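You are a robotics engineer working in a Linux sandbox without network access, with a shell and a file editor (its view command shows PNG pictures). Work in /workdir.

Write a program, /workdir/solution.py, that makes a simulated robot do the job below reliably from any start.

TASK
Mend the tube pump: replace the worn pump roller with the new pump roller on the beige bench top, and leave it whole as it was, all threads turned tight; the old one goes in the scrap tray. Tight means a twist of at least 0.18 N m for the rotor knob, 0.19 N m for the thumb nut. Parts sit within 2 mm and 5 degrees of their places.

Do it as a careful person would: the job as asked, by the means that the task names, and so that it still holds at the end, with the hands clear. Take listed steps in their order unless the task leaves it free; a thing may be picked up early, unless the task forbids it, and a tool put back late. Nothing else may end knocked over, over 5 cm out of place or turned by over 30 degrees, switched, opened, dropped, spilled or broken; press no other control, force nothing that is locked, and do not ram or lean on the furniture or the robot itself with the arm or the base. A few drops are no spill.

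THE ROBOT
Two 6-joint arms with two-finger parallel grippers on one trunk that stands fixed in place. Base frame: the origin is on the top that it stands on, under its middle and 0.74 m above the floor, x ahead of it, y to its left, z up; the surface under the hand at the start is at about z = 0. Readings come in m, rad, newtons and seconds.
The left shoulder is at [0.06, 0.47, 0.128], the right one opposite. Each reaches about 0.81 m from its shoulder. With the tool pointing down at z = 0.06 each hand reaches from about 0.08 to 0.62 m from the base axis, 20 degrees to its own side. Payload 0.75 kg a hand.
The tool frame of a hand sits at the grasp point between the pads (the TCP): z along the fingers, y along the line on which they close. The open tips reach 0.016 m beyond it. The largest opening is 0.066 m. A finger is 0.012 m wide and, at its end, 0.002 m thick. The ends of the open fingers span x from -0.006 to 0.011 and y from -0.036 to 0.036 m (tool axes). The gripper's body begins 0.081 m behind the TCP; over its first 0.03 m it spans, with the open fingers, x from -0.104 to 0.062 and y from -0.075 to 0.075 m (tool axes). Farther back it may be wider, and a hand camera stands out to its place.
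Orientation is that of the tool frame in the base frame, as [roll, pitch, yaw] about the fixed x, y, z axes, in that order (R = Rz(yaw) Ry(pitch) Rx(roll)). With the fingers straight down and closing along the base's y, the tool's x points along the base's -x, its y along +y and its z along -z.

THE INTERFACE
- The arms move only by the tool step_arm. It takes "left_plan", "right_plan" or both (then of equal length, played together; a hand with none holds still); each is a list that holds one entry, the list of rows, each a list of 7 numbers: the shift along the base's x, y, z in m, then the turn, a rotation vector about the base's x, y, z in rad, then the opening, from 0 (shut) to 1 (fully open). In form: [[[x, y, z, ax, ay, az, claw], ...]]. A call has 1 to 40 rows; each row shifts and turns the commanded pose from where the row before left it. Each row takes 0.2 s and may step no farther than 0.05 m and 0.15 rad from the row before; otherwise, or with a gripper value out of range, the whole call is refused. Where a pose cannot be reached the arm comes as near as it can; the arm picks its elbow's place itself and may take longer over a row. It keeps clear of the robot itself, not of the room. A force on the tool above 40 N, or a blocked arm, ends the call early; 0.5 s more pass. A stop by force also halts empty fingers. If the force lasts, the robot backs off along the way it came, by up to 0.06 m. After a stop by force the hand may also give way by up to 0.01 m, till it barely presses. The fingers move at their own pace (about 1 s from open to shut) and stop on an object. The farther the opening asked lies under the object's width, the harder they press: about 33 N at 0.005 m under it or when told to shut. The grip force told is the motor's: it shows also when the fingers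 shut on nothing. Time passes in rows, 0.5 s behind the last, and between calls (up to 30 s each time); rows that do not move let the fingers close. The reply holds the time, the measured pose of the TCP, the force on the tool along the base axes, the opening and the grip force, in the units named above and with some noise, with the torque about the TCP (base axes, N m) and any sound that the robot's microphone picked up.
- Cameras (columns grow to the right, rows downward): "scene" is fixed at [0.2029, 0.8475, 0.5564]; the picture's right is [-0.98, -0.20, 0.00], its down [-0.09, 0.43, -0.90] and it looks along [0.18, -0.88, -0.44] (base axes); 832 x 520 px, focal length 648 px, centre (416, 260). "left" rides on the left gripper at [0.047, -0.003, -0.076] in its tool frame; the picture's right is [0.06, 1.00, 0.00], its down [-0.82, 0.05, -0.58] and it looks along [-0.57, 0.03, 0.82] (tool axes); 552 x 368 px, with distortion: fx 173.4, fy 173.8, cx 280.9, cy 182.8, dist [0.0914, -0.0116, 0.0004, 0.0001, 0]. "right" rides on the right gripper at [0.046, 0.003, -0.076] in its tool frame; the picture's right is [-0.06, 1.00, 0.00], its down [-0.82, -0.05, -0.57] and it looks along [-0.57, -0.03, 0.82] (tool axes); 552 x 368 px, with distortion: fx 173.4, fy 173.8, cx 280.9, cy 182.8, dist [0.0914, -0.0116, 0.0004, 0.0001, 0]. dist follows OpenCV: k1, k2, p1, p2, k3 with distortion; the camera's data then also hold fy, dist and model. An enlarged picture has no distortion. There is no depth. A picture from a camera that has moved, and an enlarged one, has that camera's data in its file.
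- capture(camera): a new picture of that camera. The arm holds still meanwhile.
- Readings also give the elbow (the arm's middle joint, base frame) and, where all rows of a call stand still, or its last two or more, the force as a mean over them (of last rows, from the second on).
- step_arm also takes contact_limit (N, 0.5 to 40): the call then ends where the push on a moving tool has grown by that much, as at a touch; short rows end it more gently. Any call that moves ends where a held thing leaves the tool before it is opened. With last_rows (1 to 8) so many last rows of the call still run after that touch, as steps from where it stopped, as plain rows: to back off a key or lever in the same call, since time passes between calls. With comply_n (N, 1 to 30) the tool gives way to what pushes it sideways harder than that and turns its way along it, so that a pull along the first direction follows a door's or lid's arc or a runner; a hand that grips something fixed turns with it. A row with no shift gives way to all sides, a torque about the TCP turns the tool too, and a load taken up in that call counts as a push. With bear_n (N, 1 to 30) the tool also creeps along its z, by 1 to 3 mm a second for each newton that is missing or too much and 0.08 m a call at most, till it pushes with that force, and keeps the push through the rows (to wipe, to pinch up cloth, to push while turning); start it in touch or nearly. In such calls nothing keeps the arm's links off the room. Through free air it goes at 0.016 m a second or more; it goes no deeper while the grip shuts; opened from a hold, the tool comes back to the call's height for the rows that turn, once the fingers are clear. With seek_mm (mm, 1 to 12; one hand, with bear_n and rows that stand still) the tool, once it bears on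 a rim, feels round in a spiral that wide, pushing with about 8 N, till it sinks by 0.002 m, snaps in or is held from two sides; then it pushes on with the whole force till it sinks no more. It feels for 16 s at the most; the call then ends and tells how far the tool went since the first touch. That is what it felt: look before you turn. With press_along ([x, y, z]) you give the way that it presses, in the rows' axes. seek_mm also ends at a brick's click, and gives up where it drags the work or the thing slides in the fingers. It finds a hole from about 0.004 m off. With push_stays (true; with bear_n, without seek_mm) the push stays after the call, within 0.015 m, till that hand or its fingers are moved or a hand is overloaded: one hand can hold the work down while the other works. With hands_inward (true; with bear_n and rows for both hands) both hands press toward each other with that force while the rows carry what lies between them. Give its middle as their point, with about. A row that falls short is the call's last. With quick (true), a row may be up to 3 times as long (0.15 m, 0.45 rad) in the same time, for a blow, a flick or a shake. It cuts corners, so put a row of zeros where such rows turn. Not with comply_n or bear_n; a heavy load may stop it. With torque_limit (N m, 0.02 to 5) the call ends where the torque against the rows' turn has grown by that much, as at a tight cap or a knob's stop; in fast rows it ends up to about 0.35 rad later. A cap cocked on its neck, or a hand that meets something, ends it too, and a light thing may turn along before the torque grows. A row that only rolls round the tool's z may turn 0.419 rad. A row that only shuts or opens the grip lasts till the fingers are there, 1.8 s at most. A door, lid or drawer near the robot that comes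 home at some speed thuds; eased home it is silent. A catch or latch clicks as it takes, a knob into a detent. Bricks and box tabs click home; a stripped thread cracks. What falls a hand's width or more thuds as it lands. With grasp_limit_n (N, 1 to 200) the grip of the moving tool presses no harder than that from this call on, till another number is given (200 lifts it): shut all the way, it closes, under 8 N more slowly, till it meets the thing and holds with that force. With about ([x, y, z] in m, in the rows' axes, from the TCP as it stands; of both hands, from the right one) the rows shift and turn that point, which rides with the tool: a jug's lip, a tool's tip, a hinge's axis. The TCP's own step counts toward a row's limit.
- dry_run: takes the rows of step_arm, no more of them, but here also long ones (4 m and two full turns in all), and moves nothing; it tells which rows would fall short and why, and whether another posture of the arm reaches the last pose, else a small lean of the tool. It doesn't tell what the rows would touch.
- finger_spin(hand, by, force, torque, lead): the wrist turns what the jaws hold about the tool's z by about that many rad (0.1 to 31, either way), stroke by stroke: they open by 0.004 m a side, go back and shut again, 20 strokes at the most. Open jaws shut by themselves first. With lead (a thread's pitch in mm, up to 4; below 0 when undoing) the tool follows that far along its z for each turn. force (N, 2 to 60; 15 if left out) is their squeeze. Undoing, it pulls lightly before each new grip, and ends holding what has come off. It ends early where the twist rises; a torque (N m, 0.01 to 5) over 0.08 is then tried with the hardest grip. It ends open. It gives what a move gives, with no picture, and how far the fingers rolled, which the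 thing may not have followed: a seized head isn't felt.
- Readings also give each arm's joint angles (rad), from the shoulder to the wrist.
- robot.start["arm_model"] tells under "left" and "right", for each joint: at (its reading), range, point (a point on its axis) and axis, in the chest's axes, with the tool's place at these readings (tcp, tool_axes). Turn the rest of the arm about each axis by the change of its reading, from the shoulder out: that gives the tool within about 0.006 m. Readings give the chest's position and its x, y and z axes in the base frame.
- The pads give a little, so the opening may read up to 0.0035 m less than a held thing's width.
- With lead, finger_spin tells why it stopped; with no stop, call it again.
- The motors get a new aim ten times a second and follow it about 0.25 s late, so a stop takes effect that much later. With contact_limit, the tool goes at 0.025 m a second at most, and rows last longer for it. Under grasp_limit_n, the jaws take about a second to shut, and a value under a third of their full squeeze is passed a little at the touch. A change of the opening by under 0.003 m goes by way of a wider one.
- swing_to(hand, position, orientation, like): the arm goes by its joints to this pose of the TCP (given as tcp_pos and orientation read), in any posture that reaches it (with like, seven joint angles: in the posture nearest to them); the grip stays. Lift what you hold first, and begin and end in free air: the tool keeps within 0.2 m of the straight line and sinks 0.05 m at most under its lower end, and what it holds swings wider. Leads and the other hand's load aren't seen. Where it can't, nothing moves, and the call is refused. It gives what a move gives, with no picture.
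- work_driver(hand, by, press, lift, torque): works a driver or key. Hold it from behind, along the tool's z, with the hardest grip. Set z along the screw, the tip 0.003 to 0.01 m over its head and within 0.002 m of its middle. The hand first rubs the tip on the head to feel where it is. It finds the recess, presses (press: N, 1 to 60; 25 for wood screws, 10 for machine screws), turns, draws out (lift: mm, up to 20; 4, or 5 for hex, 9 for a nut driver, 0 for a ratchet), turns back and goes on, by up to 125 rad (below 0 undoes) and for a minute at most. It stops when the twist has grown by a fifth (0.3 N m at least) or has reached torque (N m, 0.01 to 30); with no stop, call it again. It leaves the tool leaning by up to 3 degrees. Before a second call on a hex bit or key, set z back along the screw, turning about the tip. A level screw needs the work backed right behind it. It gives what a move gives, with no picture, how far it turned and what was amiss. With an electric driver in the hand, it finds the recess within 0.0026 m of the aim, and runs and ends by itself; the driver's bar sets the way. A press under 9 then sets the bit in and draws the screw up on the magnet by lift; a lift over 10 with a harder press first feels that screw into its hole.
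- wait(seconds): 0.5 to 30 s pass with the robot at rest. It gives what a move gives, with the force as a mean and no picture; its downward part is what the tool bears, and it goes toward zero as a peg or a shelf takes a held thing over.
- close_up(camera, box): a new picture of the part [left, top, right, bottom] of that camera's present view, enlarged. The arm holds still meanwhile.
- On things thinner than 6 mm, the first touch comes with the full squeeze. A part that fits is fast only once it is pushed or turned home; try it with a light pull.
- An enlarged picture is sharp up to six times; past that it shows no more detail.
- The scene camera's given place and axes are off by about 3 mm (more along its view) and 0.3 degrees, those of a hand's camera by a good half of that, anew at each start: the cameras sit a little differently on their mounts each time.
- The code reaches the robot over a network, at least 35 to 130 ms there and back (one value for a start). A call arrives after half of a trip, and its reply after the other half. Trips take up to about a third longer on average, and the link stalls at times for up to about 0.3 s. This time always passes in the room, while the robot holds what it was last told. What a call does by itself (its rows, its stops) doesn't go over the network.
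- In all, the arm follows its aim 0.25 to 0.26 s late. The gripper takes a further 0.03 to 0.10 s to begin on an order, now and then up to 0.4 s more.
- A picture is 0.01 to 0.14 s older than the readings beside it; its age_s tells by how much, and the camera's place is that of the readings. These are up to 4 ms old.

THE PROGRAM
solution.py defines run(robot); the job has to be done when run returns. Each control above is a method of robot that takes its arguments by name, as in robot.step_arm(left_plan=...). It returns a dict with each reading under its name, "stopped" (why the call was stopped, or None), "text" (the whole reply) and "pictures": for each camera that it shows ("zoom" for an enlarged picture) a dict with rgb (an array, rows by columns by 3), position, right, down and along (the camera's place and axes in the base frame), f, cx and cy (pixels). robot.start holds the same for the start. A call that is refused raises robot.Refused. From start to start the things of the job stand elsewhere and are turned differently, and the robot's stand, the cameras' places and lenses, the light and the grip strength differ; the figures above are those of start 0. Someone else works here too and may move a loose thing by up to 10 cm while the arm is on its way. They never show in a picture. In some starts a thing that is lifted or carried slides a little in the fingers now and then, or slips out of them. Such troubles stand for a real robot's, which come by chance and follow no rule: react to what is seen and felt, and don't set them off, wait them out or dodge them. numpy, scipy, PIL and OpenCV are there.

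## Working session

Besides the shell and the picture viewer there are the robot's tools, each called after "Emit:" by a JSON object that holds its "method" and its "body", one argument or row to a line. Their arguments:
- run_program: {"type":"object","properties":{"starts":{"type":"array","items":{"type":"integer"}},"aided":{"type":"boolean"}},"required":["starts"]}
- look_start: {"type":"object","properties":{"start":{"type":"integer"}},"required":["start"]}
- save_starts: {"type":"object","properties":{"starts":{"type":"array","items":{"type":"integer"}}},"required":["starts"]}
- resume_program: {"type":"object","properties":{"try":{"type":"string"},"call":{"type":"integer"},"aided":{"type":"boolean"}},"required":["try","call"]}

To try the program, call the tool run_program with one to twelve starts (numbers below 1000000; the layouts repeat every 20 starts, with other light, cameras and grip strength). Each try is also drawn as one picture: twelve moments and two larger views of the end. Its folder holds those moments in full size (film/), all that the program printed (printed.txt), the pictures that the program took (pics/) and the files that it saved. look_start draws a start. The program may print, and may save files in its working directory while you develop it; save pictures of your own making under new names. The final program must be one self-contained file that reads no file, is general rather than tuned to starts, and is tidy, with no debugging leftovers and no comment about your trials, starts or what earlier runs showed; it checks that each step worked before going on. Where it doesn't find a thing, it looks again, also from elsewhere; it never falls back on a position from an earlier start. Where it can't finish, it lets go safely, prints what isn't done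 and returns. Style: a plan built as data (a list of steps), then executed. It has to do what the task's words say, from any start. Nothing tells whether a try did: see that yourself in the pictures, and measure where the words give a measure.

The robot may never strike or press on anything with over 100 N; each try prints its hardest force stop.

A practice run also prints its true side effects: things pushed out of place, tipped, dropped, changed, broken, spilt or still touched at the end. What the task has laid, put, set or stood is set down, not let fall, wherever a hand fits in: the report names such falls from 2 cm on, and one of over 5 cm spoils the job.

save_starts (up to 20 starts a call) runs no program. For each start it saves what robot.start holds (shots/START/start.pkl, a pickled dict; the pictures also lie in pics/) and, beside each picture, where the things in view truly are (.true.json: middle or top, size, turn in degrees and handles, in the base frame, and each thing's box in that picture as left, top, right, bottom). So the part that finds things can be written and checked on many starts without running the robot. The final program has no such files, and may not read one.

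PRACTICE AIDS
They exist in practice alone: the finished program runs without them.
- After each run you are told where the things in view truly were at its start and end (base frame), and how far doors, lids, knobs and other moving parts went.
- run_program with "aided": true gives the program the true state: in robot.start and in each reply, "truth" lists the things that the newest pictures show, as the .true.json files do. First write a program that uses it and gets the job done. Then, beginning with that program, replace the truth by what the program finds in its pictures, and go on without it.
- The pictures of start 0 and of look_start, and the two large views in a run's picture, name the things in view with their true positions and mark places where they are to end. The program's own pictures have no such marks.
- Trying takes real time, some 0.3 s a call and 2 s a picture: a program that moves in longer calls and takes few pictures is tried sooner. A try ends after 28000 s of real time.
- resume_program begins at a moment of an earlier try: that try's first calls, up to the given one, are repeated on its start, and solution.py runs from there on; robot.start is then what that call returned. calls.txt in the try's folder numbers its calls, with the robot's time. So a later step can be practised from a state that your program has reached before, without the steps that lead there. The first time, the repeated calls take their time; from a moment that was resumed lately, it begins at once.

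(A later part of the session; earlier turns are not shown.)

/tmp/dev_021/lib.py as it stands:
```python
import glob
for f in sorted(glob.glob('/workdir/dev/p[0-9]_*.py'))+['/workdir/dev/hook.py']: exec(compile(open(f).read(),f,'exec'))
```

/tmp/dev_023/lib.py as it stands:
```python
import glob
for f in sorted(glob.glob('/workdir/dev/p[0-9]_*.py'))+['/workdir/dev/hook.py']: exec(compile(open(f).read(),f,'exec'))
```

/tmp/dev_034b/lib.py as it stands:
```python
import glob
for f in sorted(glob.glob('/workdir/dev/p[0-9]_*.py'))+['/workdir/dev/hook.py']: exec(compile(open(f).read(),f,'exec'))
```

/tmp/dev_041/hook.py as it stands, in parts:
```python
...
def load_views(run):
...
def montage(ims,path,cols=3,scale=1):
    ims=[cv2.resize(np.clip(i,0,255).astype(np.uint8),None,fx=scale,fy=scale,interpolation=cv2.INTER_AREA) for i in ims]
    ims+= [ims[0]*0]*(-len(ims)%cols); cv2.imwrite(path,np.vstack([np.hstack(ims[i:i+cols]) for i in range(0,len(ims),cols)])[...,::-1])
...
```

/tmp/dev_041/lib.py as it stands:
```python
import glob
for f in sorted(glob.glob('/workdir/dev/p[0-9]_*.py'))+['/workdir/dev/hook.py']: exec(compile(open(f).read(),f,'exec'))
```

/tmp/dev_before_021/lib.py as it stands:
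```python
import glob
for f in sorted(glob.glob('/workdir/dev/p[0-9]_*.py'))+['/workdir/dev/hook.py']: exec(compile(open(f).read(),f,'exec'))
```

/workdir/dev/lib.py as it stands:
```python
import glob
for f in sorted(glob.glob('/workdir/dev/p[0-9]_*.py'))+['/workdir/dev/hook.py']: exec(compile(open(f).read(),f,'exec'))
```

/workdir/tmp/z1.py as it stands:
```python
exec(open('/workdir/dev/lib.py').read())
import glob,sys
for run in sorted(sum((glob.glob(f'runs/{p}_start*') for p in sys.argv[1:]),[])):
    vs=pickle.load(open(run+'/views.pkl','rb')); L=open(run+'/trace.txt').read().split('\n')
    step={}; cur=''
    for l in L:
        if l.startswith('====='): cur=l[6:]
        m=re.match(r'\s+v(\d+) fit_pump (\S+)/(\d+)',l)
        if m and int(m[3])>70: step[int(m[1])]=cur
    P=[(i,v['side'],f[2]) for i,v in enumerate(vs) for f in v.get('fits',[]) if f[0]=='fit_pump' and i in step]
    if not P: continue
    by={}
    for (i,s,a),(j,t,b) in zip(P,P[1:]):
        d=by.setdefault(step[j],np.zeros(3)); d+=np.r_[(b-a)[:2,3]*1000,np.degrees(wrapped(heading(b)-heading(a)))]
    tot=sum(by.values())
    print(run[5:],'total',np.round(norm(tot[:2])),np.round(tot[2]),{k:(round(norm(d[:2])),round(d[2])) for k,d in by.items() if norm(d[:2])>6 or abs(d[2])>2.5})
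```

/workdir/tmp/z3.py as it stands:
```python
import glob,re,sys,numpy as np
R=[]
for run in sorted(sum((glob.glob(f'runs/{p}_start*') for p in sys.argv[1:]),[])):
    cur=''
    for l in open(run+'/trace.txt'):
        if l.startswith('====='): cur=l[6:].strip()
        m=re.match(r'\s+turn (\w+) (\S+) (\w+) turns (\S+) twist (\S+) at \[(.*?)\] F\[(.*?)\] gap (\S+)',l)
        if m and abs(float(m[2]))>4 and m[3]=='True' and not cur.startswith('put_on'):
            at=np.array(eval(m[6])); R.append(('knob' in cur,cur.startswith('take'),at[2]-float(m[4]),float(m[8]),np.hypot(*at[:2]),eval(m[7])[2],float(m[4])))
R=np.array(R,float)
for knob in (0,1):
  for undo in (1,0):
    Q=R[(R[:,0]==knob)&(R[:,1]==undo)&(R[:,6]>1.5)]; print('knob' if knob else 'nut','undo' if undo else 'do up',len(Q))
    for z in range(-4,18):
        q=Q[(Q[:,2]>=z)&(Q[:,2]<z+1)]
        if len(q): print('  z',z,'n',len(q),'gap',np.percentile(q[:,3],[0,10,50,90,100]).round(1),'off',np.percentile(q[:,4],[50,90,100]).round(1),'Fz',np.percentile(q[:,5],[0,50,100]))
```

Emit:
{"method": "run_program", "body": {
  "starts": [409,437,480,489,467,455,342,452,443,431,501,460]
}}

```text
start 409: the program ran to its end; ended at 242 s after 195 calls; force stops 0; side effects: none; picture: runs/041_start409/film.png
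truly, at the start (base frame, m): pump roller middle [0.213, 0.203, 0.011], turned -107.0 degrees; pump roller middle [0.329, 0.066, 0.087], turned -90.0 degrees; rotor disc middle [0.32, 0.05, 0.105], turned -90.0 degrees; pump guard middle [0.32, 0.05, 0.124], turned -90.0 degrees; rotor knob middle [0.32, 0.05, 0.122], turned -90.0 degrees; thumb nut middle [0.32, 0.1, 0.134], turned -90.0 degrees; thumb nut middle [0.32, 0.0, 0.134], turned -90.0 degrees; worn pump roller middle [0.302, 0.05, 0.087], turned -90.0 degrees; pump scrap top [0.462, -0.148, 0.004], turned -100.0 degrees; pump drive middle [0.32, 0.05, 0.06], turned -90.0 degrees; leaflet middle [0.549, 0.153, 0.133], turned -93.0 degrees; scrap tray middle [0.462, -0.148, 0.014], turned -100.0 degrees; pinion middle [0.28, -0.41, 0.011], turned -88.0 degrees
truly, at the end (base frame, m): pump roller middle [0.213, 0.203, 0.011], turned -107.0 degrees; pump roller middle [0.329, 0.066, 0.087], turned -90.0 degrees; rotor disc middle [0.32, 0.05, 0.105], turned -90.0 degrees; pump guard middle [0.32, 0.05, 0.124], turned -90.0 degrees; rotor knob middle [0.32, 0.05, 0.122], turned -90.0 degrees; thumb nut middle [0.32, 0.1, 0.134], turned -90.0 degrees; thumb nut middle [0.32, 0.0, 0.134], turned -90.0 degrees; worn pump roller middle [0.302, 0.05, 0.087], turned -90.0 degrees; pump scrap top [0.462, -0.148, 0.004], turned -100.0 degrees; pinion middle [0.28, -0.41, 0.011], turned -88.0 degrees; clamp finger middle [0.4, -0.45, 0.018], turned -96.0 degrees; pump drive middle [0.32, 0.05, 0.06], turned -90.0 degrees
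calls | 195 | t | 242 | Trouble: the pump was not found | Trouble: the pump was not found | Trouble: the pump was not found | Trouble: the pump was not found | Trouble: the pump was not found | Trouble: the pump was not found | Not done: look round; take off left nut; take off right nut; take off guard; take off knob; take off disc; scr

start 437: the program ran to its end; ended at 1027 s after 817 calls; force stops 0; side effects: none; picture: runs/041_start437/film.png
truly, at the start (base frame, m): pump roller middle [0.322, 0.188, 0.011], turned -97.0 degrees; pump roller middle [0.329, 0.066, 0.087], turned -90.0 degrees; rotor disc middle [0.32, 0.05, 0.105], turned -90.0 degrees; pump guard middle [0.32, 0.05, 0.124], turned -90.0 degrees; rotor knob middle [0.32, 0.05, 0.122], turned -90.0 degrees; thumb nut middle [0.32, 0.1, 0.134], turned -90.0 degrees; thumb nut middle [0.32, 0.0, 0.134], turned -90.0 degrees; worn pump roller middle [0.302, 0.05, 0.087], turned -90.0 degrees; pump scrap top [0.365, -0.217, 0.004], turned -83.0 degrees; pump drive middle [0.32, 0.05, 0.06], turned -90.0 degrees; scrap tray middle [0.365, -0.217, 0.014], turned -83.0 degrees; leaflet middle [0.555, 0.081, 0.133], turned -87.0 degrees; pinion middle [0.28, -0.41, 0.011], turned -88.0 degrees
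truly, at the end (base frame, m): pump roller middle [0.301, 0.051, 0.087], turned -141.0 degrees; pump roller middle [0.329, 0.067, 0.087], turned -89.0 degrees; rotor disc middle [0.32, 0.051, 0.105], turned -89.0 degrees; pump guard middle [0.32, 0.05, 0.124], turned -89.0 degrees; rotor knob middle [0.32, 0.051, 0.122], turned 136.0 degrees; thumb nut middle [0.319, 0.101, 0.134], turned 4.0 degrees; thumb nut middle [0.321, 0.001, 0.134], turned -5.0 degrees; worn pump roller middle [0.368, -0.215, 0.015], turned -114.0 degrees; pump scrap top [0.365, -0.217, 0.004], turned -83.0 degrees; pinion middle [0.28, -0.41, 0.011], turned -88.0 degrees; scrap tray middle [0.365, -0.217, 0.014], turned -83.0 degrees; clamp finger middle [0.4, -0.45, 0.018], turned -96.0 degrees; pump drive middle [0.32, 0.051, 0.06], turned -89.0 degrees
calls | 817 | t | 1027 | The pump is mended.

start 480: the program ran to its end; ended at 1012 s after 822 calls; force stops 0; side effects: none; picture: runs/041_start480/film.png
truly, at the start (base frame, m): pump roller middle [0.416, -0.091, 0.011], turned 25.0 degrees; pump roller middle [0.329, 0.034, 0.087], turned -90.0 degrees; rotor disc middle [0.32, 0.05, 0.105], turned -90.0 degrees; pump guard middle [0.32, 0.05, 0.124], turned -90.0 degrees; rotor knob middle [0.32, 0.05, 0.122], turned -90.0 degrees; thumb nut middle [0.32, 0.1, 0.134], turned -90.0 degrees; thumb nut middle [0.32, 0.0, 0.134], turned -90.0 degrees; worn pump roller middle [0.302, 0.05, 0.087], turned -90.0 degrees; pump scrap top [0.279, -0.145, 0.004], turned -84.0 degrees; pump drive middle [0.32, 0.05, 0.06], turned -90.0 degrees; scrap tray middle [0.279, -0.145, 0.014], turned -84.0 degrees; leaflet middle [0.529, 0.193, 0.133], turned -99.0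 degrees; pinion middle [0.28, -0.41, 0.011], turned -88.0 degrees
truly, at the end (base frame, m): pump roller middle [0.302, 0.051, 0.087], turned -4.0 degrees; pump roller middle [0.329, 0.035, 0.087], turned -90.0 degrees; rotor disc middle [0.32, 0.051, 0.105], turned -90.0 degrees; pump guard middle [0.32, 0.05, 0.124], turned -90.0 degrees; rotor knob middle [0.32, 0.05, 0.122], turned -1.0 degrees; thumb nut middle [0.32, 0.1, 0.134], turned 3.0 degrees; thumb nut middle [0.32, 0.0, 0.134], turned 0.0 degrees; worn pump roller middle [0.279, -0.143, 0.015], turned -114.0 degrees; pump scrap top [0.279, -0.145, 0.004], turned -84.0 degrees; pinion middle [0.28, -0.41, 0.011], turned -88.0 degrees; scrap tray middle [0.279, -0.145, 0.014], turned -84.0 degrees; clamp finger middle [0.4, -0.45, 0.018], turned -96.0 degrees; pump drive middle [0.32, 0.05, 0.06], turned -90.0 degrees
calls | 822 | t | 1012 | The pump is mended.

start 489: the program ran to its end; ended at 1187 s after 891 calls; force stops 0; side effects: none; picture: runs/041_start489/film.png
truly, at the start (base frame, m): pump roller middle [0.213, 0.203, 0.011], turned -107.0 degrees; pump roller middle [0.329, 0.034, 0.087], turned -90.0 degrees; pump roller middle [0.329, 0.066, 0.087], turned -90.0 degrees; rotor disc middle [0.32, 0.05, 0.105], turned -90.0 degrees; pump guard middle [0.32, 0.05, 0.124], turned -90.0 degrees; rotor knob middle [0.32, 0.05, 0.122], turned -90.0 degrees; thumb nut middle [0.32, 0.1, 0.134], turned -90.0 degrees; thumb nut middle [0.32, 0.0, 0.134], turned -90.0 degrees; worn pump roller middle [0.302, 0.05, 0.087], turned -90.0 degrees; pump scrap top [0.462, -0.148, 0.004], turned -100.0 degrees; pump drive middle [0.32, 0.05, 0.06], turned -90.0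 degrees; leaflet middle [0.549, 0.153, 0.133], turned -93.0 degrees; scrap tray middle [0.462, -0.148, 0.014], turned -100.0 degrees; pinion middle [0.28, -0.41, 0.011], turned -88.0 degrees
truly, at the end (base frame, m): pump roller middle [0.303, 0.051, 0.087], turned -49.0 degrees; pump roller middle [0.33, 0.035, 0.087], turned -91.0 degrees; pump roller middle [0.331, 0.066, 0.087], turned -91.0 degrees; rotor disc middle [0.321, 0.051, 0.105], turned -92.0 degrees; pump guard middle [0.321, 0.05, 0.124], turned -91.0 degrees; rotor knob middle [0.321, 0.051, 0.122], turned -14.0 degrees; thumb nut middle [0.322, 0.101, 0.134], turned 14.0 degrees; thumb nut middle [0.32, 0.001, 0.134], turned -88.0 degrees; worn pump roller middle [0.463, -0.148, 0.015], turned -98.0 degrees; pump scrap top [0.462, -0.148, 0.004], turned -100.0 degrees; pinion middle [0.28, -0.41, 0.011], turned -88.0 degrees; clamp finger middle [0.4, -0.45, 0.018], turned -96.0 degrees; pump drive middle [0.321, 0.051, 0.06], turned -91.0 degrees
calls | 891 | t | 1187 | Trouble: the right nut is not where it was | The pump is mended.

start 467: the program ran to its end; ended at 1082 s after 853 calls; force stops 0; side effects: none; picture: runs/041_start467/film.png
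truly, at the start (base frame, m): pump roller middle [0.328, -0.094, 0.011], turned 26.0 degrees; pump roller middle [0.329, 0.034, 0.087], turned -90.0 degrees; pump roller middle [0.329, 0.066, 0.087], turned -90.0 degrees; rotor disc middle [0.32, 0.05, 0.105], turned -90.0 degrees; pump guard middle [0.32, 0.05, 0.124], turned -90.0 degrees; rotor knob middle [0.32, 0.05, 0.122], turned -90.0 degrees; thumb nut middle [0.32, 0.1, 0.134], turned -90.0 degrees; thumb nut middle [0.32, 0.0, 0.134], turned -90.0 degrees; worn pump roller middle [0.302, 0.05, 0.087], turned -90.0 degrees; pump scrap top [0.364, -0.204, 0.004], turned -108.0 degrees; pump drive middle [0.32, 0.05, 0.06], turned -90.0 degrees; scrap tray middle [0.364, -0.204, 0.014], turned -108.0 degrees; leaflet middle [0.552, 0.183, 0.133], turned -86.0 degrees; pinion middle [0.28, -0.41, 0.011], turned -88.0 degrees
truly, at the end (base frame, m): pump roller middle [0.303, 0.051, 0.087], turned -60.0 degrees; pump roller middle [0.331, 0.036, 0.087], turned -89.0 degrees; pump roller middle [0.33, 0.067, 0.087], turned -89.0 degrees; rotor disc middle [0.321, 0.051, 0.105], turned -89.0 degrees; pump guard middle [0.321, 0.052, 0.124], turned -89.0 degrees; rotor knob middle [0.321, 0.051, 0.122], turned -24.0 degrees; thumb nut middle [0.32, 0.101, 0.134], turned 1.0 degrees; thumb nut middle [0.323, 0.001, 0.134], turned -3.0 degrees; worn pump roller middle [0.37, -0.205, 0.015], turned -135.0 degrees; pump scrap top [0.364, -0.204, 0.004], turned -108.0 degrees; pinion middle [0.28, -0.41, 0.011], turned -88.0 degrees; clamp finger middle [0.4, -0.45, 0.018], turned -96.0 degrees; scrap tray middle [0.364, -0.204, 0.014], turned -108.0 degrees; pump drive middle [0.321, 0.051, 0.06], turned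 -89.0 degrees
calls | 853 | t | 1082 | The pump is mended.

start 455: the program ran to its end; ended at 1146 s after 892 calls; force stops 1, the hardest at 40 N; side effects: none; picture: runs/041_start455/film.png
truly, at the start (base frame, m): pump roller middle [0.209, -0.085, 0.011], turned 8.0 degrees; pump roller middle [0.329, 0.034, 0.087], turned -90.0 degrees; pump roller middle [0.329, 0.066, 0.087], turned -90.0 degrees; rotor disc middle [0.32, 0.05, 0.105], turned -90.0 degrees; pump guard middle [0.32, 0.05, 0.124], turned -90.0 degrees; rotor knob middle [0.32, 0.05, 0.122], turned -90.0 degrees; thumb nut middle [0.32, 0.1, 0.134], turned -90.0 degrees; thumb nut middle [0.32, 0.0, 0.134], turned -90.0 degrees; worn pump roller middle [0.302, 0.05, 0.087], turned -90.0 degrees; pump scrap top [0.347, -0.194, 0.004], turned -114.0 degrees; pump drive middle [0.32, 0.05, 0.06], turned -90.0 degrees; scrap tray middle [0.347, -0.194, 0.014], turned -114.0 degrees; leaflet middle [0.54, 0.026, 0.133], turned -88.0 degrees; pinion middle [0.28, -0.41, 0.011], turned -88.0 degrees
truly, at the end (base frame, m): pump roller middle [0.301, 0.049, 0.087], turned -170.0 degrees; pump roller middle [0.329, 0.066, 0.087], turned -89.0 degrees; rotor disc middle [0.319, 0.049, 0.105], turned -90.0 degrees; pump guard middle [0.32, 0.05, 0.124], turned -89.0 degrees; rotor knob middle [0.32, 0.049, 0.122], turned -57.0 degrees; thumb nut middle [0.319, 0.099, 0.134], turned 4.0 degrees; thumb nut middle [0.32, -0.001, 0.134], turned -121.0 degrees; worn pump roller middle [0.35, -0.196, 0.015], turned -130.0 degrees; pump scrap top [0.347, -0.194, 0.004], turned -114.0 degrees; pinion middle [0.28, -0.41, 0.011], turned -88.0 degrees; clamp finger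 middle [0.4, -0.45, 0.018], turned -96.0 degrees; scrap tray middle [0.347, -0.194, 0.014], turned -114.0 degrees
calls | 892 | t | 1146 | Trouble: stopped in row 3 (left hand): the held thing left the tool; the commanded pose is now the measured on | Trouble: stopped in row 1 (left hand): the force on the tool passed its limit at 40 N (the readings are from a | The pump is mended.

start 342: the program ran to its end; ended at 1001 s after 769 calls; force stops 0; side effects: none; picture: runs/041_start342/film.png
truly, at the start (base frame, m): pump roller middle [0.235, 0.22, 0.011], turned 25.0 degrees; pump roller middle [0.279, 0.016, 0.087], turned -90.0 degrees; rotor disc middle [0.27, 0.0, 0.105], turned -90.0 degrees; pump guard middle [0.27, 0.0, 0.124], turned -90.0 degrees; rotor knob middle [0.27, 0.0, 0.122], turned -90.0 degrees; thumb nut middle [0.27, 0.05, 0.134], turned -90.0 degrees; thumb nut middle [0.27, -0.05, 0.134], turned -90.0 degrees; worn pump roller middle [0.251, 0.0, 0.087], turned -90.0 degrees; pump scrap top [0.383, -0.194, 0.004], turned -59.0 degrees; pump drive middle [0.27, 0.0, 0.06], turned -90.0 degrees; leaflet middle [0.492, 0.118, 0.133], turned -86.0 degrees; scrap tray middle [0.383, -0.194, 0.014], turned -59.0 degrees
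truly, at the end (base frame, m): pump roller middle [0.252, 0.0, 0.087], turned 71.0 degrees; pump roller middle [0.28, -0.016, 0.087], turned -90.0 degrees; pump roller middle [0.279, 0.016, 0.087], turned -90.0 degrees; rotor disc middle [0.27, 0.0, 0.105], turned -90.0 degrees; pump guard middle [0.27, 0.001, 0.124], turned -90.0 degrees; rotor knob middle [0.27, 0.0, 0.122], turned 1.0 degrees; thumb nut middle [0.27, 0.05, 0.134], turned 2.0 degrees; thumb nut middle [0.27, -0.05, 0.134], turned -3.0 degrees; worn pump roller middle [0.386, -0.195, 0.015], turned -57.0 degrees; pump scrap top [0.383, -0.194, 0.004], turned -59.0 degrees; pinion middle [0.23, -0.46, 0.011], turned -88.0 degrees; clamp finger middle [0.35, -0.5, 0.018], turned -96.0 degrees; scrap tray middle [0.383, -0.194, 0.014], turned -59.0 degrees
calls | 769 | t | 1001 | The pump is mended.

start 452: the program ran to its end; ended at 1008 s after 789 calls; force stops 0; side effects: none; picture: runs/041_start452/film.png
truly, at the start (base frame, m): pump roller middle [0.156, 0.159, 0.011], turned -167.0 degrees; pump roller middle [0.279, 0.034, 0.087], turned -90.0 degrees; rotor disc middle [0.27, 0.05, 0.105], turned -90.0 degrees; pump guard middle [0.27, 0.05, 0.124], turned -90.0 degrees; rotor knob middle [0.27, 0.05, 0.122], turned -90.0 degrees; thumb nut middle [0.27, 0.1, 0.134], turned -90.0 degrees; thumb nut middle [0.27, 0.0, 0.134], turned -90.0 degrees; worn pump roller middle [0.252, 0.05, 0.087], turned -90.0 degrees; pump scrap top [0.19, -0.139, 0.004], turned -53.0 degrees; pump drive middle [0.27, 0.05, 0.06], turned -90.0 degrees; leaflet middle [0.495, 0.19, 0.133], turned -85.0 degrees; scrap tray middle [0.19, -0.139, 0.014], turned -53.0 degrees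; pinion middle [0.23, -0.41, 0.011], turned -88.0 degrees
truly, at the end (base frame, m): pump roller middle [0.251, 0.049, 0.087], turned -95.0 degrees; pump roller middle [0.279, 0.033, 0.087], turned -90.0 degrees; rotor disc middle [0.27, 0.05, 0.105], turned -90.0 degrees; pump guard middle [0.27, 0.049, 0.124], turned -90.0 degrees; rotor knob middle [0.269, 0.049, 0.122], turned 29.0 degrees; thumb nut middle [0.269, 0.099, 0.134], turned 50.0 degrees; thumb nut middle [0.27, -0.001, 0.134], turned -139.0 degrees; worn pump roller middle [0.192, -0.14, 0.015], turned -23.0 degrees; pump scrap top [0.19, -0.139, 0.004], turned -53.0 degrees; pinion middle [0.23, -0.41, 0.011], turned -88.0 degrees; clamp finger middle [0.35, -0.45, 0.018], turned -96.0 degrees; scrap tray middle [0.19, -0.139, 0.014], turned -53.0 degrees; pump drive middle [0.269, 0.049, 0.06], turned -90.0 degrees; leaflet middle [0.495, 0.19, 0.133], turned -85.0 degrees
calls | 789 | t | 1008 | The pump is mended.

start 443: the program ran to its end; ended at 1007 s after 780 calls; force stops 0; side effects: none; picture: runs/041_start443/film.png
truly, at the start (base frame, m): pump roller middle [0.116, 0.02, 0.011], turned 171.0 degrees; pump roller middle [0.329, 0.034, 0.087], turned -90.0 degrees; pump roller middle [0.329, 0.066, 0.087], turned -90.0 degrees; rotor disc middle [0.32, 0.05, 0.105], turned -90.0 degrees; pump guard middle [0.32, 0.05, 0.124], turned -90.0 degrees; rotor knob middle [0.32, 0.05, 0.122], turned -90.0 degrees; thumb nut middle [0.32, 0.1, 0.134], turned -90.0 degrees; thumb nut middle [0.32, 0.0, 0.134], turned -90.0 degrees; worn pump roller middle [0.302, 0.05, 0.087], turned -90.0 degrees; pump scrap top [0.47, -0.157, 0.004], turned -75.0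 degrees; pump drive middle [0.32, 0.05, 0.06], turned -90.0 degrees; leaflet middle [0.527, 0.187, 0.133], turned -83.0 degrees; scrap tray middle [0.47, -0.157, 0.014], turned -75.0 degrees; pinion middle [0.28, -0.41, 0.011], turned -88.0 degrees
truly, at the end (base frame, m): pump roller middle [0.304, 0.051, 0.087], turned 131.0 degrees; pump roller middle [0.332, 0.036, 0.087], turned -88.0 degrees; pump roller middle [0.331, 0.068, 0.087], turned -88.0 degrees; rotor disc middle [0.322, 0.052, 0.105], turned -87.0 degrees; pump guard middle [0.323, 0.052, 0.124], turned -88.0 degrees; rotor knob middle [0.323, 0.052, 0.122], turned 2.0 degrees; thumb nut middle [0.321, 0.102, 0.134], turned -8.0 degrees; thumb nut middle [0.325, 0.002, 0.134], turned 11.0 degrees; worn pump roller middle [0.472, -0.149, 0.015], turned -76.0 degrees; pinion middle [0.28, -0.41, 0.011], turned -88.0 degrees; clamp finger middle [0.4, -0.45, 0.018], turned -96.0 degrees; pump drive middle [0.323, 0.052, 0.06], turned -88.0 degrees
calls | 780 | t | 1006 | The pump is mended.

start 431: the program ran to its end; ended at 1042 s after 809 calls; force stops 0; side effects: none; picture: runs/041_start431/film.png
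truly, at the start (base frame, m): pump roller middle [0.286, 0.18, 0.011], turned -93.0 degrees; pump roller middle [0.279, 0.066, 0.087], turned -90.0 degrees; rotor disc middle [0.27, 0.05, 0.105], turned -90.0 degrees; pump guard middle [0.27, 0.05, 0.124], turned -90.0 degrees; rotor knob middle [0.27, 0.05, 0.122], turned -90.0 degrees; thumb nut middle [0.27, 0.1, 0.134], turned -90.0 degrees; thumb nut middle [0.27, 0.0, 0.134], turned -90.0 degrees; worn pump roller middle [0.252, 0.05, 0.087], turned -90.0 degrees; pump scrap top [0.251, -0.214, 0.004], turned -117.0 degrees; pump drive middle [0.27, 0.05, 0.06], turned -90.0 degrees; leaflet middle [0.49, 0.164, 0.133], turned -90.0 degrees; scrap tray middle [0.251, -0.214, 0.014], turned -117.0 degrees; pinion middle [0.23, -0.41, 0.011], turned -88.0 degrees
truly, at the end (base frame, m): pump roller middle [0.253, 0.049, 0.087], turned -45.0 degrees; pump roller middle [0.28, 0.032, 0.087], turned -92.0 degrees; pump roller middle [0.282, 0.064, 0.087], turned -92.0 degrees; rotor disc middle [0.272, 0.049, 0.105], turned -92.0 degrees; pump guard middle [0.272, 0.049, 0.124], turned -92.0 degrees; rotor knob middle [0.272, 0.049, 0.122], turned -4.0 degrees; thumb nut middle [0.274, 0.099, 0.134], turned -3.0 degrees; thumb nut middle [0.27, -0.001, 0.134], turned -18.0 degrees; worn pump roller middle [0.252, -0.21, 0.015], turned -90.0 degrees; pump scrap top [0.251, -0.214, 0.004], turned -117.0 degrees; pinion middle [0.23, -0.41, 0.011], turned -88.0 degrees; scrap tray middle [0.251, -0.214, 0.014], turned -117.0 degrees; clamp finger middle [0.35, -0.45, 0.018], turned -96.0 degrees; pump drive middle [0.272, 0.049, 0.06], turned -92.0 degrees
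calls | 809 | t | 1042 | The pump is mended.

start 501: the program ran to its end; ended at 1324 s after 958 calls; force stops 0; side effects: none; picture: runs/041_start501/film.png
truly, at the start (base frame, m): pump roller middle [0.237, 0.035, 0.011], turned -130.0 degrees; pump roller middle [0.379, 0.016, 0.087], turned -90.0 degrees; rotor disc middle [0.37, 0.0, 0.105], turned -90.0 degrees; pump guard middle [0.37, 0.0, 0.124], turned -90.0 degrees; rotor knob middle [0.37, 0.0, 0.122], turned -90.0 degrees; thumb nut middle [0.37, 0.05, 0.134], turned -90.0 degrees; thumb nut middle [0.37, -0.05, 0.134], turned -90.0 degrees; worn pump roller middle [0.351, 0.0, 0.087], turned -90.0 degrees; pump scrap top [0.314, -0.197, 0.004], turned -128.0 degrees; pump drive middle [0.37, 0.0, 0.06], turned -90.0 degrees; scrap tray middle [0.314, -0.197, 0.014], turned -128.0 degrees; leaflet middle [0.568, 0.123, 0.133], turned -95.0 degrees
truly, at the end (base frame, m): pump roller middle [0.354, 0.003, 0.087], turned 27.0 degrees; pump roller middle [0.383, -0.011, 0.087], turned -87.0 degrees; rotor disc middle [0.372, 0.004, 0.105], turned -87.0 degrees; pump guard middle [0.372, 0.005, 0.124], turned -87.0 degrees; rotor knob middle [0.372, 0.004, 0.122], turned -80.0 degrees; thumb nut middle [0.369, 0.054, 0.134], turned 3.0 degrees; thumb nut middle [0.375, -0.046, 0.134], turned -1.0 degrees; worn pump roller middle [0.315, -0.195, 0.015], turned -96.0 degrees; pump scrap top [0.314, -0.197, 0.004], turned -128.0 degrees; pinion middle [0.33, -0.46, 0.011], turned -88.0 degrees; scrap tray middle [0.314, -0.197, 0.014], turned -128.0 degrees
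calls | 958 | t | 1324 | Trouble: stopped in row 12 (left hand): the held thing left the tool; the commanded pose is now the measured o | Trouble: stopped in row 4 (left hand): the held thing left the tool; the commanded pose is now the measured on | The pump is mended.

start 460: the program ran to its end; ended at 1018 s after 798 calls; force stops 0; side effects: none; picture: runs/041_start460/film.png
truly, at the start (base frame, m): pump roller middle [0.416, -0.091, 0.011], turned 25.0 degrees; pump roller middle [0.329, 0.034, 0.087], turned -90.0 degrees; rotor disc middle [0.32, 0.05, 0.105], turned -90.0 degrees; pump guard middle [0.32, 0.05, 0.124], turned -90.0 degrees; rotor knob middle [0.32, 0.05, 0.122], turned -90.0 degrees; thumb nut middle [0.32, 0.1, 0.134], turned -90.0 degrees; thumb nut middle [0.32, 0.0, 0.134], turned -90.0 degrees; worn pump roller middle [0.302, 0.05, 0.087], turned -90.0 degrees; pump scrap top [0.279, -0.145, 0.004], turned -84.0 degrees; pump drive middle [0.32, 0.05, 0.06], turned -90.0 degrees; scrap tray middle [0.279, -0.145, 0.014], turned -84.0 degrees; leaflet middle [0.529, 0.193, 0.133], turned -99.0 degrees; pinion middle [0.28, -0.41, 0.011], turned -88.0 degrees
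truly, at the end (base frame, m): pump roller middle [0.302, 0.05, 0.087], turned -4.0 degrees; pump roller middle [0.329, 0.034, 0.087], turned -90.0 degrees; rotor disc middle [0.32, 0.05, 0.105], turned -89.0 degrees; pump guard middle [0.32, 0.051, 0.124], turned -90.0 degrees; rotor knob middle [0.32, 0.05, 0.122], turned -79.0 degrees; thumb nut middle [0.32, 0.1, 0.134], turned -13.0 degrees; thumb nut middle [0.32, 0.0, 0.134], turned -3.0 degrees; worn pump roller middle [0.279, -0.144, 0.015], turned -115.0 degrees; pump scrap top [0.279, -0.145, 0.004], turned -84.0 degrees; pinion middle [0.28, -0.41, 0.011], turned -88.0 degrees; scrap tray middle [0.279, -0.145, 0.014], turned -84.0 degrees; clamp finger middle [0.4, -0.45, 0.018], turned -96.0 degrees; pump drive middle [0.32, 0.05, 0.06], turned -90.0 degrees
calls | 798 | t | 1018 | The pump is mended.
```

```bash
cd /workdir; cp -r dev /tmp/dev_041; ls runs | tail -14; grep -n "Trouble" runs/041_start{455,501,489}/trace.txt | cut -c1-200; head -12 runs/041_start409/trace.txt | cut -c1-200; python3 tmp/z1.py 041; python3 tmp/z3.py 041 | head -24
```

```text
034_start350
034_start358
041_start342
041_start409
041_start431
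041_start437
041_start443
041_start452
041_start455
041_start460
041_start467
041_start480
041_start489
041_start501
runs/041_start455/trace.txt:59:[100-103 t153] set_down(left left nut) RAISED Trouble stopped in row 3 (left hand): the held thing left the tool; the commanded pose is now the measured one F[-0.0, 0.0,
runs/041_start455/trace.txt:60:Trouble: stopped in row 3 (left hand): the held thing left the tool; the commanded pose is now the measured one
runs/041_start455/trace.txt:365:[473-477 t624] lower(left knob) RAISED Trouble stopped in row 1 (left hand): the force on the tool passed its limit at 40 N (the readings are from after the stop); the 
runs/041_start455/trace.txt:366:[471-477 t624] touch_down(left knob) RAISED Trouble stopped in row 1 (left hand): the force on the tool passed its limit at 40 N (the readings are from after the stop);
runs/041_start455/trace.txt:367:[464-477 t624] insert(left knob) RAISED Trouble stopped in row 1 (left hand): the force on the tool passed its limit at 40 N (the readings are from after the stop); the
runs/041_start455/trace.txt:368:Trouble: stopped in row 1 (left hand): the force on the tool passed its limit at 40 N (the readings are from after the stop); the commanded pose is now the measured one
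runs/041_start501/trace.txt:336:[421-422 t584] insert(left knob) RAISED Trouble stopped in row 12 (left hand): the held thing left the tool; the commanded pose is now the measured one F[3.0, -2.0, 0.0
runs/041_start501/trace.txt:337:Trouble: stopped in row 12 (left hand): the held thing left the tool; the commanded pose is now the measured one
runs/041_start501/trace.txt:485:[519-520 t747] set_down(left knob) RAISED Trouble stopped in row 4 (left hand): the held thing left the tool; the commanded pose is now the measured one F[-1.0, 0.0, -2
runs/041_start501/trace.txt:486:[501-520 t747] stand_up(knob) RAISED Trouble stopped in row 4 (left hand): the held thing left the tool; the commanded pose is now the measured one
runs/041_start501/trace.txt:487:Trouble: stopped in row 4 (left hand): the held thing left the tool; the commanded pose is now the measured one
runs/041_start489/trace.txt:483:[725-731 t957] pick(right nut) RAISED Trouble the right nut is not where it was
runs/041_start489/trace.txt:484:Trouble: the right nut is not where it was
===== look_round
      v0 calibrate_mount 0.82/79 moved [3.4, -0.4, -0.4] [0.0, -0.0, -0.0]
      v5 calibrate_mount 0.65/62 moved [1.4, -2.3, -2.8] [0.0, -0.0, -0.0]
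[0-31 t38] look_round() RAISED Trouble the pump was not found
Trouble: the pump was not found
[31-33 t41] free_hands() 
===== look_round
      v14 calibrate_mount 0.84/81 moved [0.0, -0.0, 0.0] [0.0, -0.0, -0.0]
      v19 calibrate_mount 0.80/77 moved [0.0, 0.0, -0.1] [0.0, -0.0, -0.0]
[33-63 t78] look_round() RAISED Trouble the pump was not found
Trouble: the pump was not found
[63-65 t82] free_hands() 
041_start342 total 2.0 0.0 {}
041_start431 total 1.0 -2.0 {}
041_start437 total 3.0 1.0 {}
041_start443 total 3.0 2.0 {}
041_start452 total 5.0 0.0 {}
041_start455 total 1.0 0.0 {}
041_start460 total 3.0 0.0 {}
041_start467 total 4.0 1.0 {'put_on disc': (6, 0)}
041_start480 total 1.0 -0.0 {}
041_start489 total 1.0 -1.0 {}
041_start501 total 4.0 3.0 {}
nut undo 132
  z 2 n 1 gap [24.4 24.4 24.4 24.4 24.4] off [0.8 0.8 0.8] Fz [-0. -0. -0.]
  z 3 n 1 gap [24.8 24.8 24.8 24.8 24.8] off [0.4 0.4 0.4] Fz [5. 5. 5.]
  z 4 n 9 gap [24.5 24.5 24.7 24.9 25. ] off [0.7 1.  1.1] Fz [-4.  0.  2.]
  z 5 n 18 gap [24.2 24.4 24.6 24.8 25. ] off [0.9 1.5 2.1] Fz [-6.  0.  6.]
  z 6 n 23 gap [24.4 24.5 24.9 25.2 25.3] off [0.7 0.9 1.1] Fz [-6.  0.  2.]
  z 7 n 28 gap [24.3 24.4 24.8 25.2 25.5] off [0.8 1.2 1.6] Fz [-8. -0.  3.]
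  z 8 n 25 gap [24.2 24.5 24.8 25.2 25.3] off [0.7 1.2 1.7] Fz [-8. -2.  1.]
  z 9 n 24 gap [24.4 24.6 24.8 25.1 25.3] off [0.9 1.4 1.8] Fz [-5.  0.  2.]
  z 10 n 2 gap [24.9 24.9 25.  25.1 25.1] off [0.5 0.6 0.6] Fz [-5. -3. -1.]
  z 11 n 1 gap [25. 25. 25. 25. 25.] off [0.7 0.7 0.7] Fz [-2. -2. -2.]
nut do up 110
  z 2 n 1 gap [24.8 24.8 24.8 24.8 24.8] off [0.8 0.8 0.8] Fz [6. 6. 6.]
  z 3 n 2 gap [25.  25.  25.  25.1 25.1] off [0.5 0.7 0.8] Fz [0. 0. 0.]
  z 4 n 10 gap [24.5 24.6 24.8 25.1 25.1] off [0.9 2.9 4.1] Fz [-3.  1.  6.]
  z 5 n 14 gap [24.4 24.6 25.  25.2 25.3] off [0.6 0.8 1.9] Fz [-1.  0.  6.]
  z 6 n 21 gap [24.5 24.5 24.9 25.1 25.2] off [0.8 1.  1.3] Fz [-1.  1.  7.]
  z 7 n 19 gap [24.4 24.6 24.7 25.3 25.4] off [0.9 1.7 1.9] Fz [-2.  1.  4.]
  z 8 n 13 gap [24.4 24.7 25.  25.2 25.2] off [0.8 1.1 1.2] Fz [-2.  1.  5.]
  z 9 n 20 gap [24.4 24.5 24.8 25.1 25.2] off [1.  1.2 1.7] Fz [-1.  0.  4.]
  z 10 n 9 gap [24.5 24.5 24.5 24.7 24.9] off [0.7 1.3 1.5] Fz [-1.  0.  7.]
  z 11 n 1 gap [25.2 25.2 25.2 25.2 25.2] off [0.7 0.7 0.7] Fz [0. 0. 0.]
knob undo 66
  z 2 n 1 gap [26.7 26.7 26.7 26.7 26.7] off [1.4 1.4 1.4] Fz [-4. -4. -4.]
```

```bash
cd /workdir; python3 - <<'E'
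exec(open('/workdir/dev/lib.py').read())
vs=load_views('runs/041_start409')
print([(i,v.side[0],v.gains.round(2).tolist()) for i,v in enumerate(vs[:14])])
montage([vs[i].shot[0]['rgb'] for i in (5,6,7,9,10,11,12,13,3)],'tmp/a.png',3,.9)
E
```

```text
[(0, 'r', [1.0, 1.0, 1.0]), (1, 'r', [1.0, 1.0, 1.0]), (2, 'r', [1.0, 1.0, 1.0]), (3, 'r', [1.0, 1.0, 1.0]), (4, 'r', [1.0, 1.0, 1.0]), (5, 'l', [1.0, 1.0, 1.0]), (6, 'l', [1.0, 1.0, 1.0]), (7, 'l', [1.0, 1.0, 1.0]), (8, 'l', [1.0, 1.0, 1.0]), (9, 'l', [1.0, 1.0, 1.0]), (10, 'l', [0.75, 0.7, 0.58]), (11, 'l', [0.75, 0.7, 0.58]), (12, 'r', [0.85, 0.89, 0.91]), (13, 'r', [0.85, 0.89, 0.91])]
```

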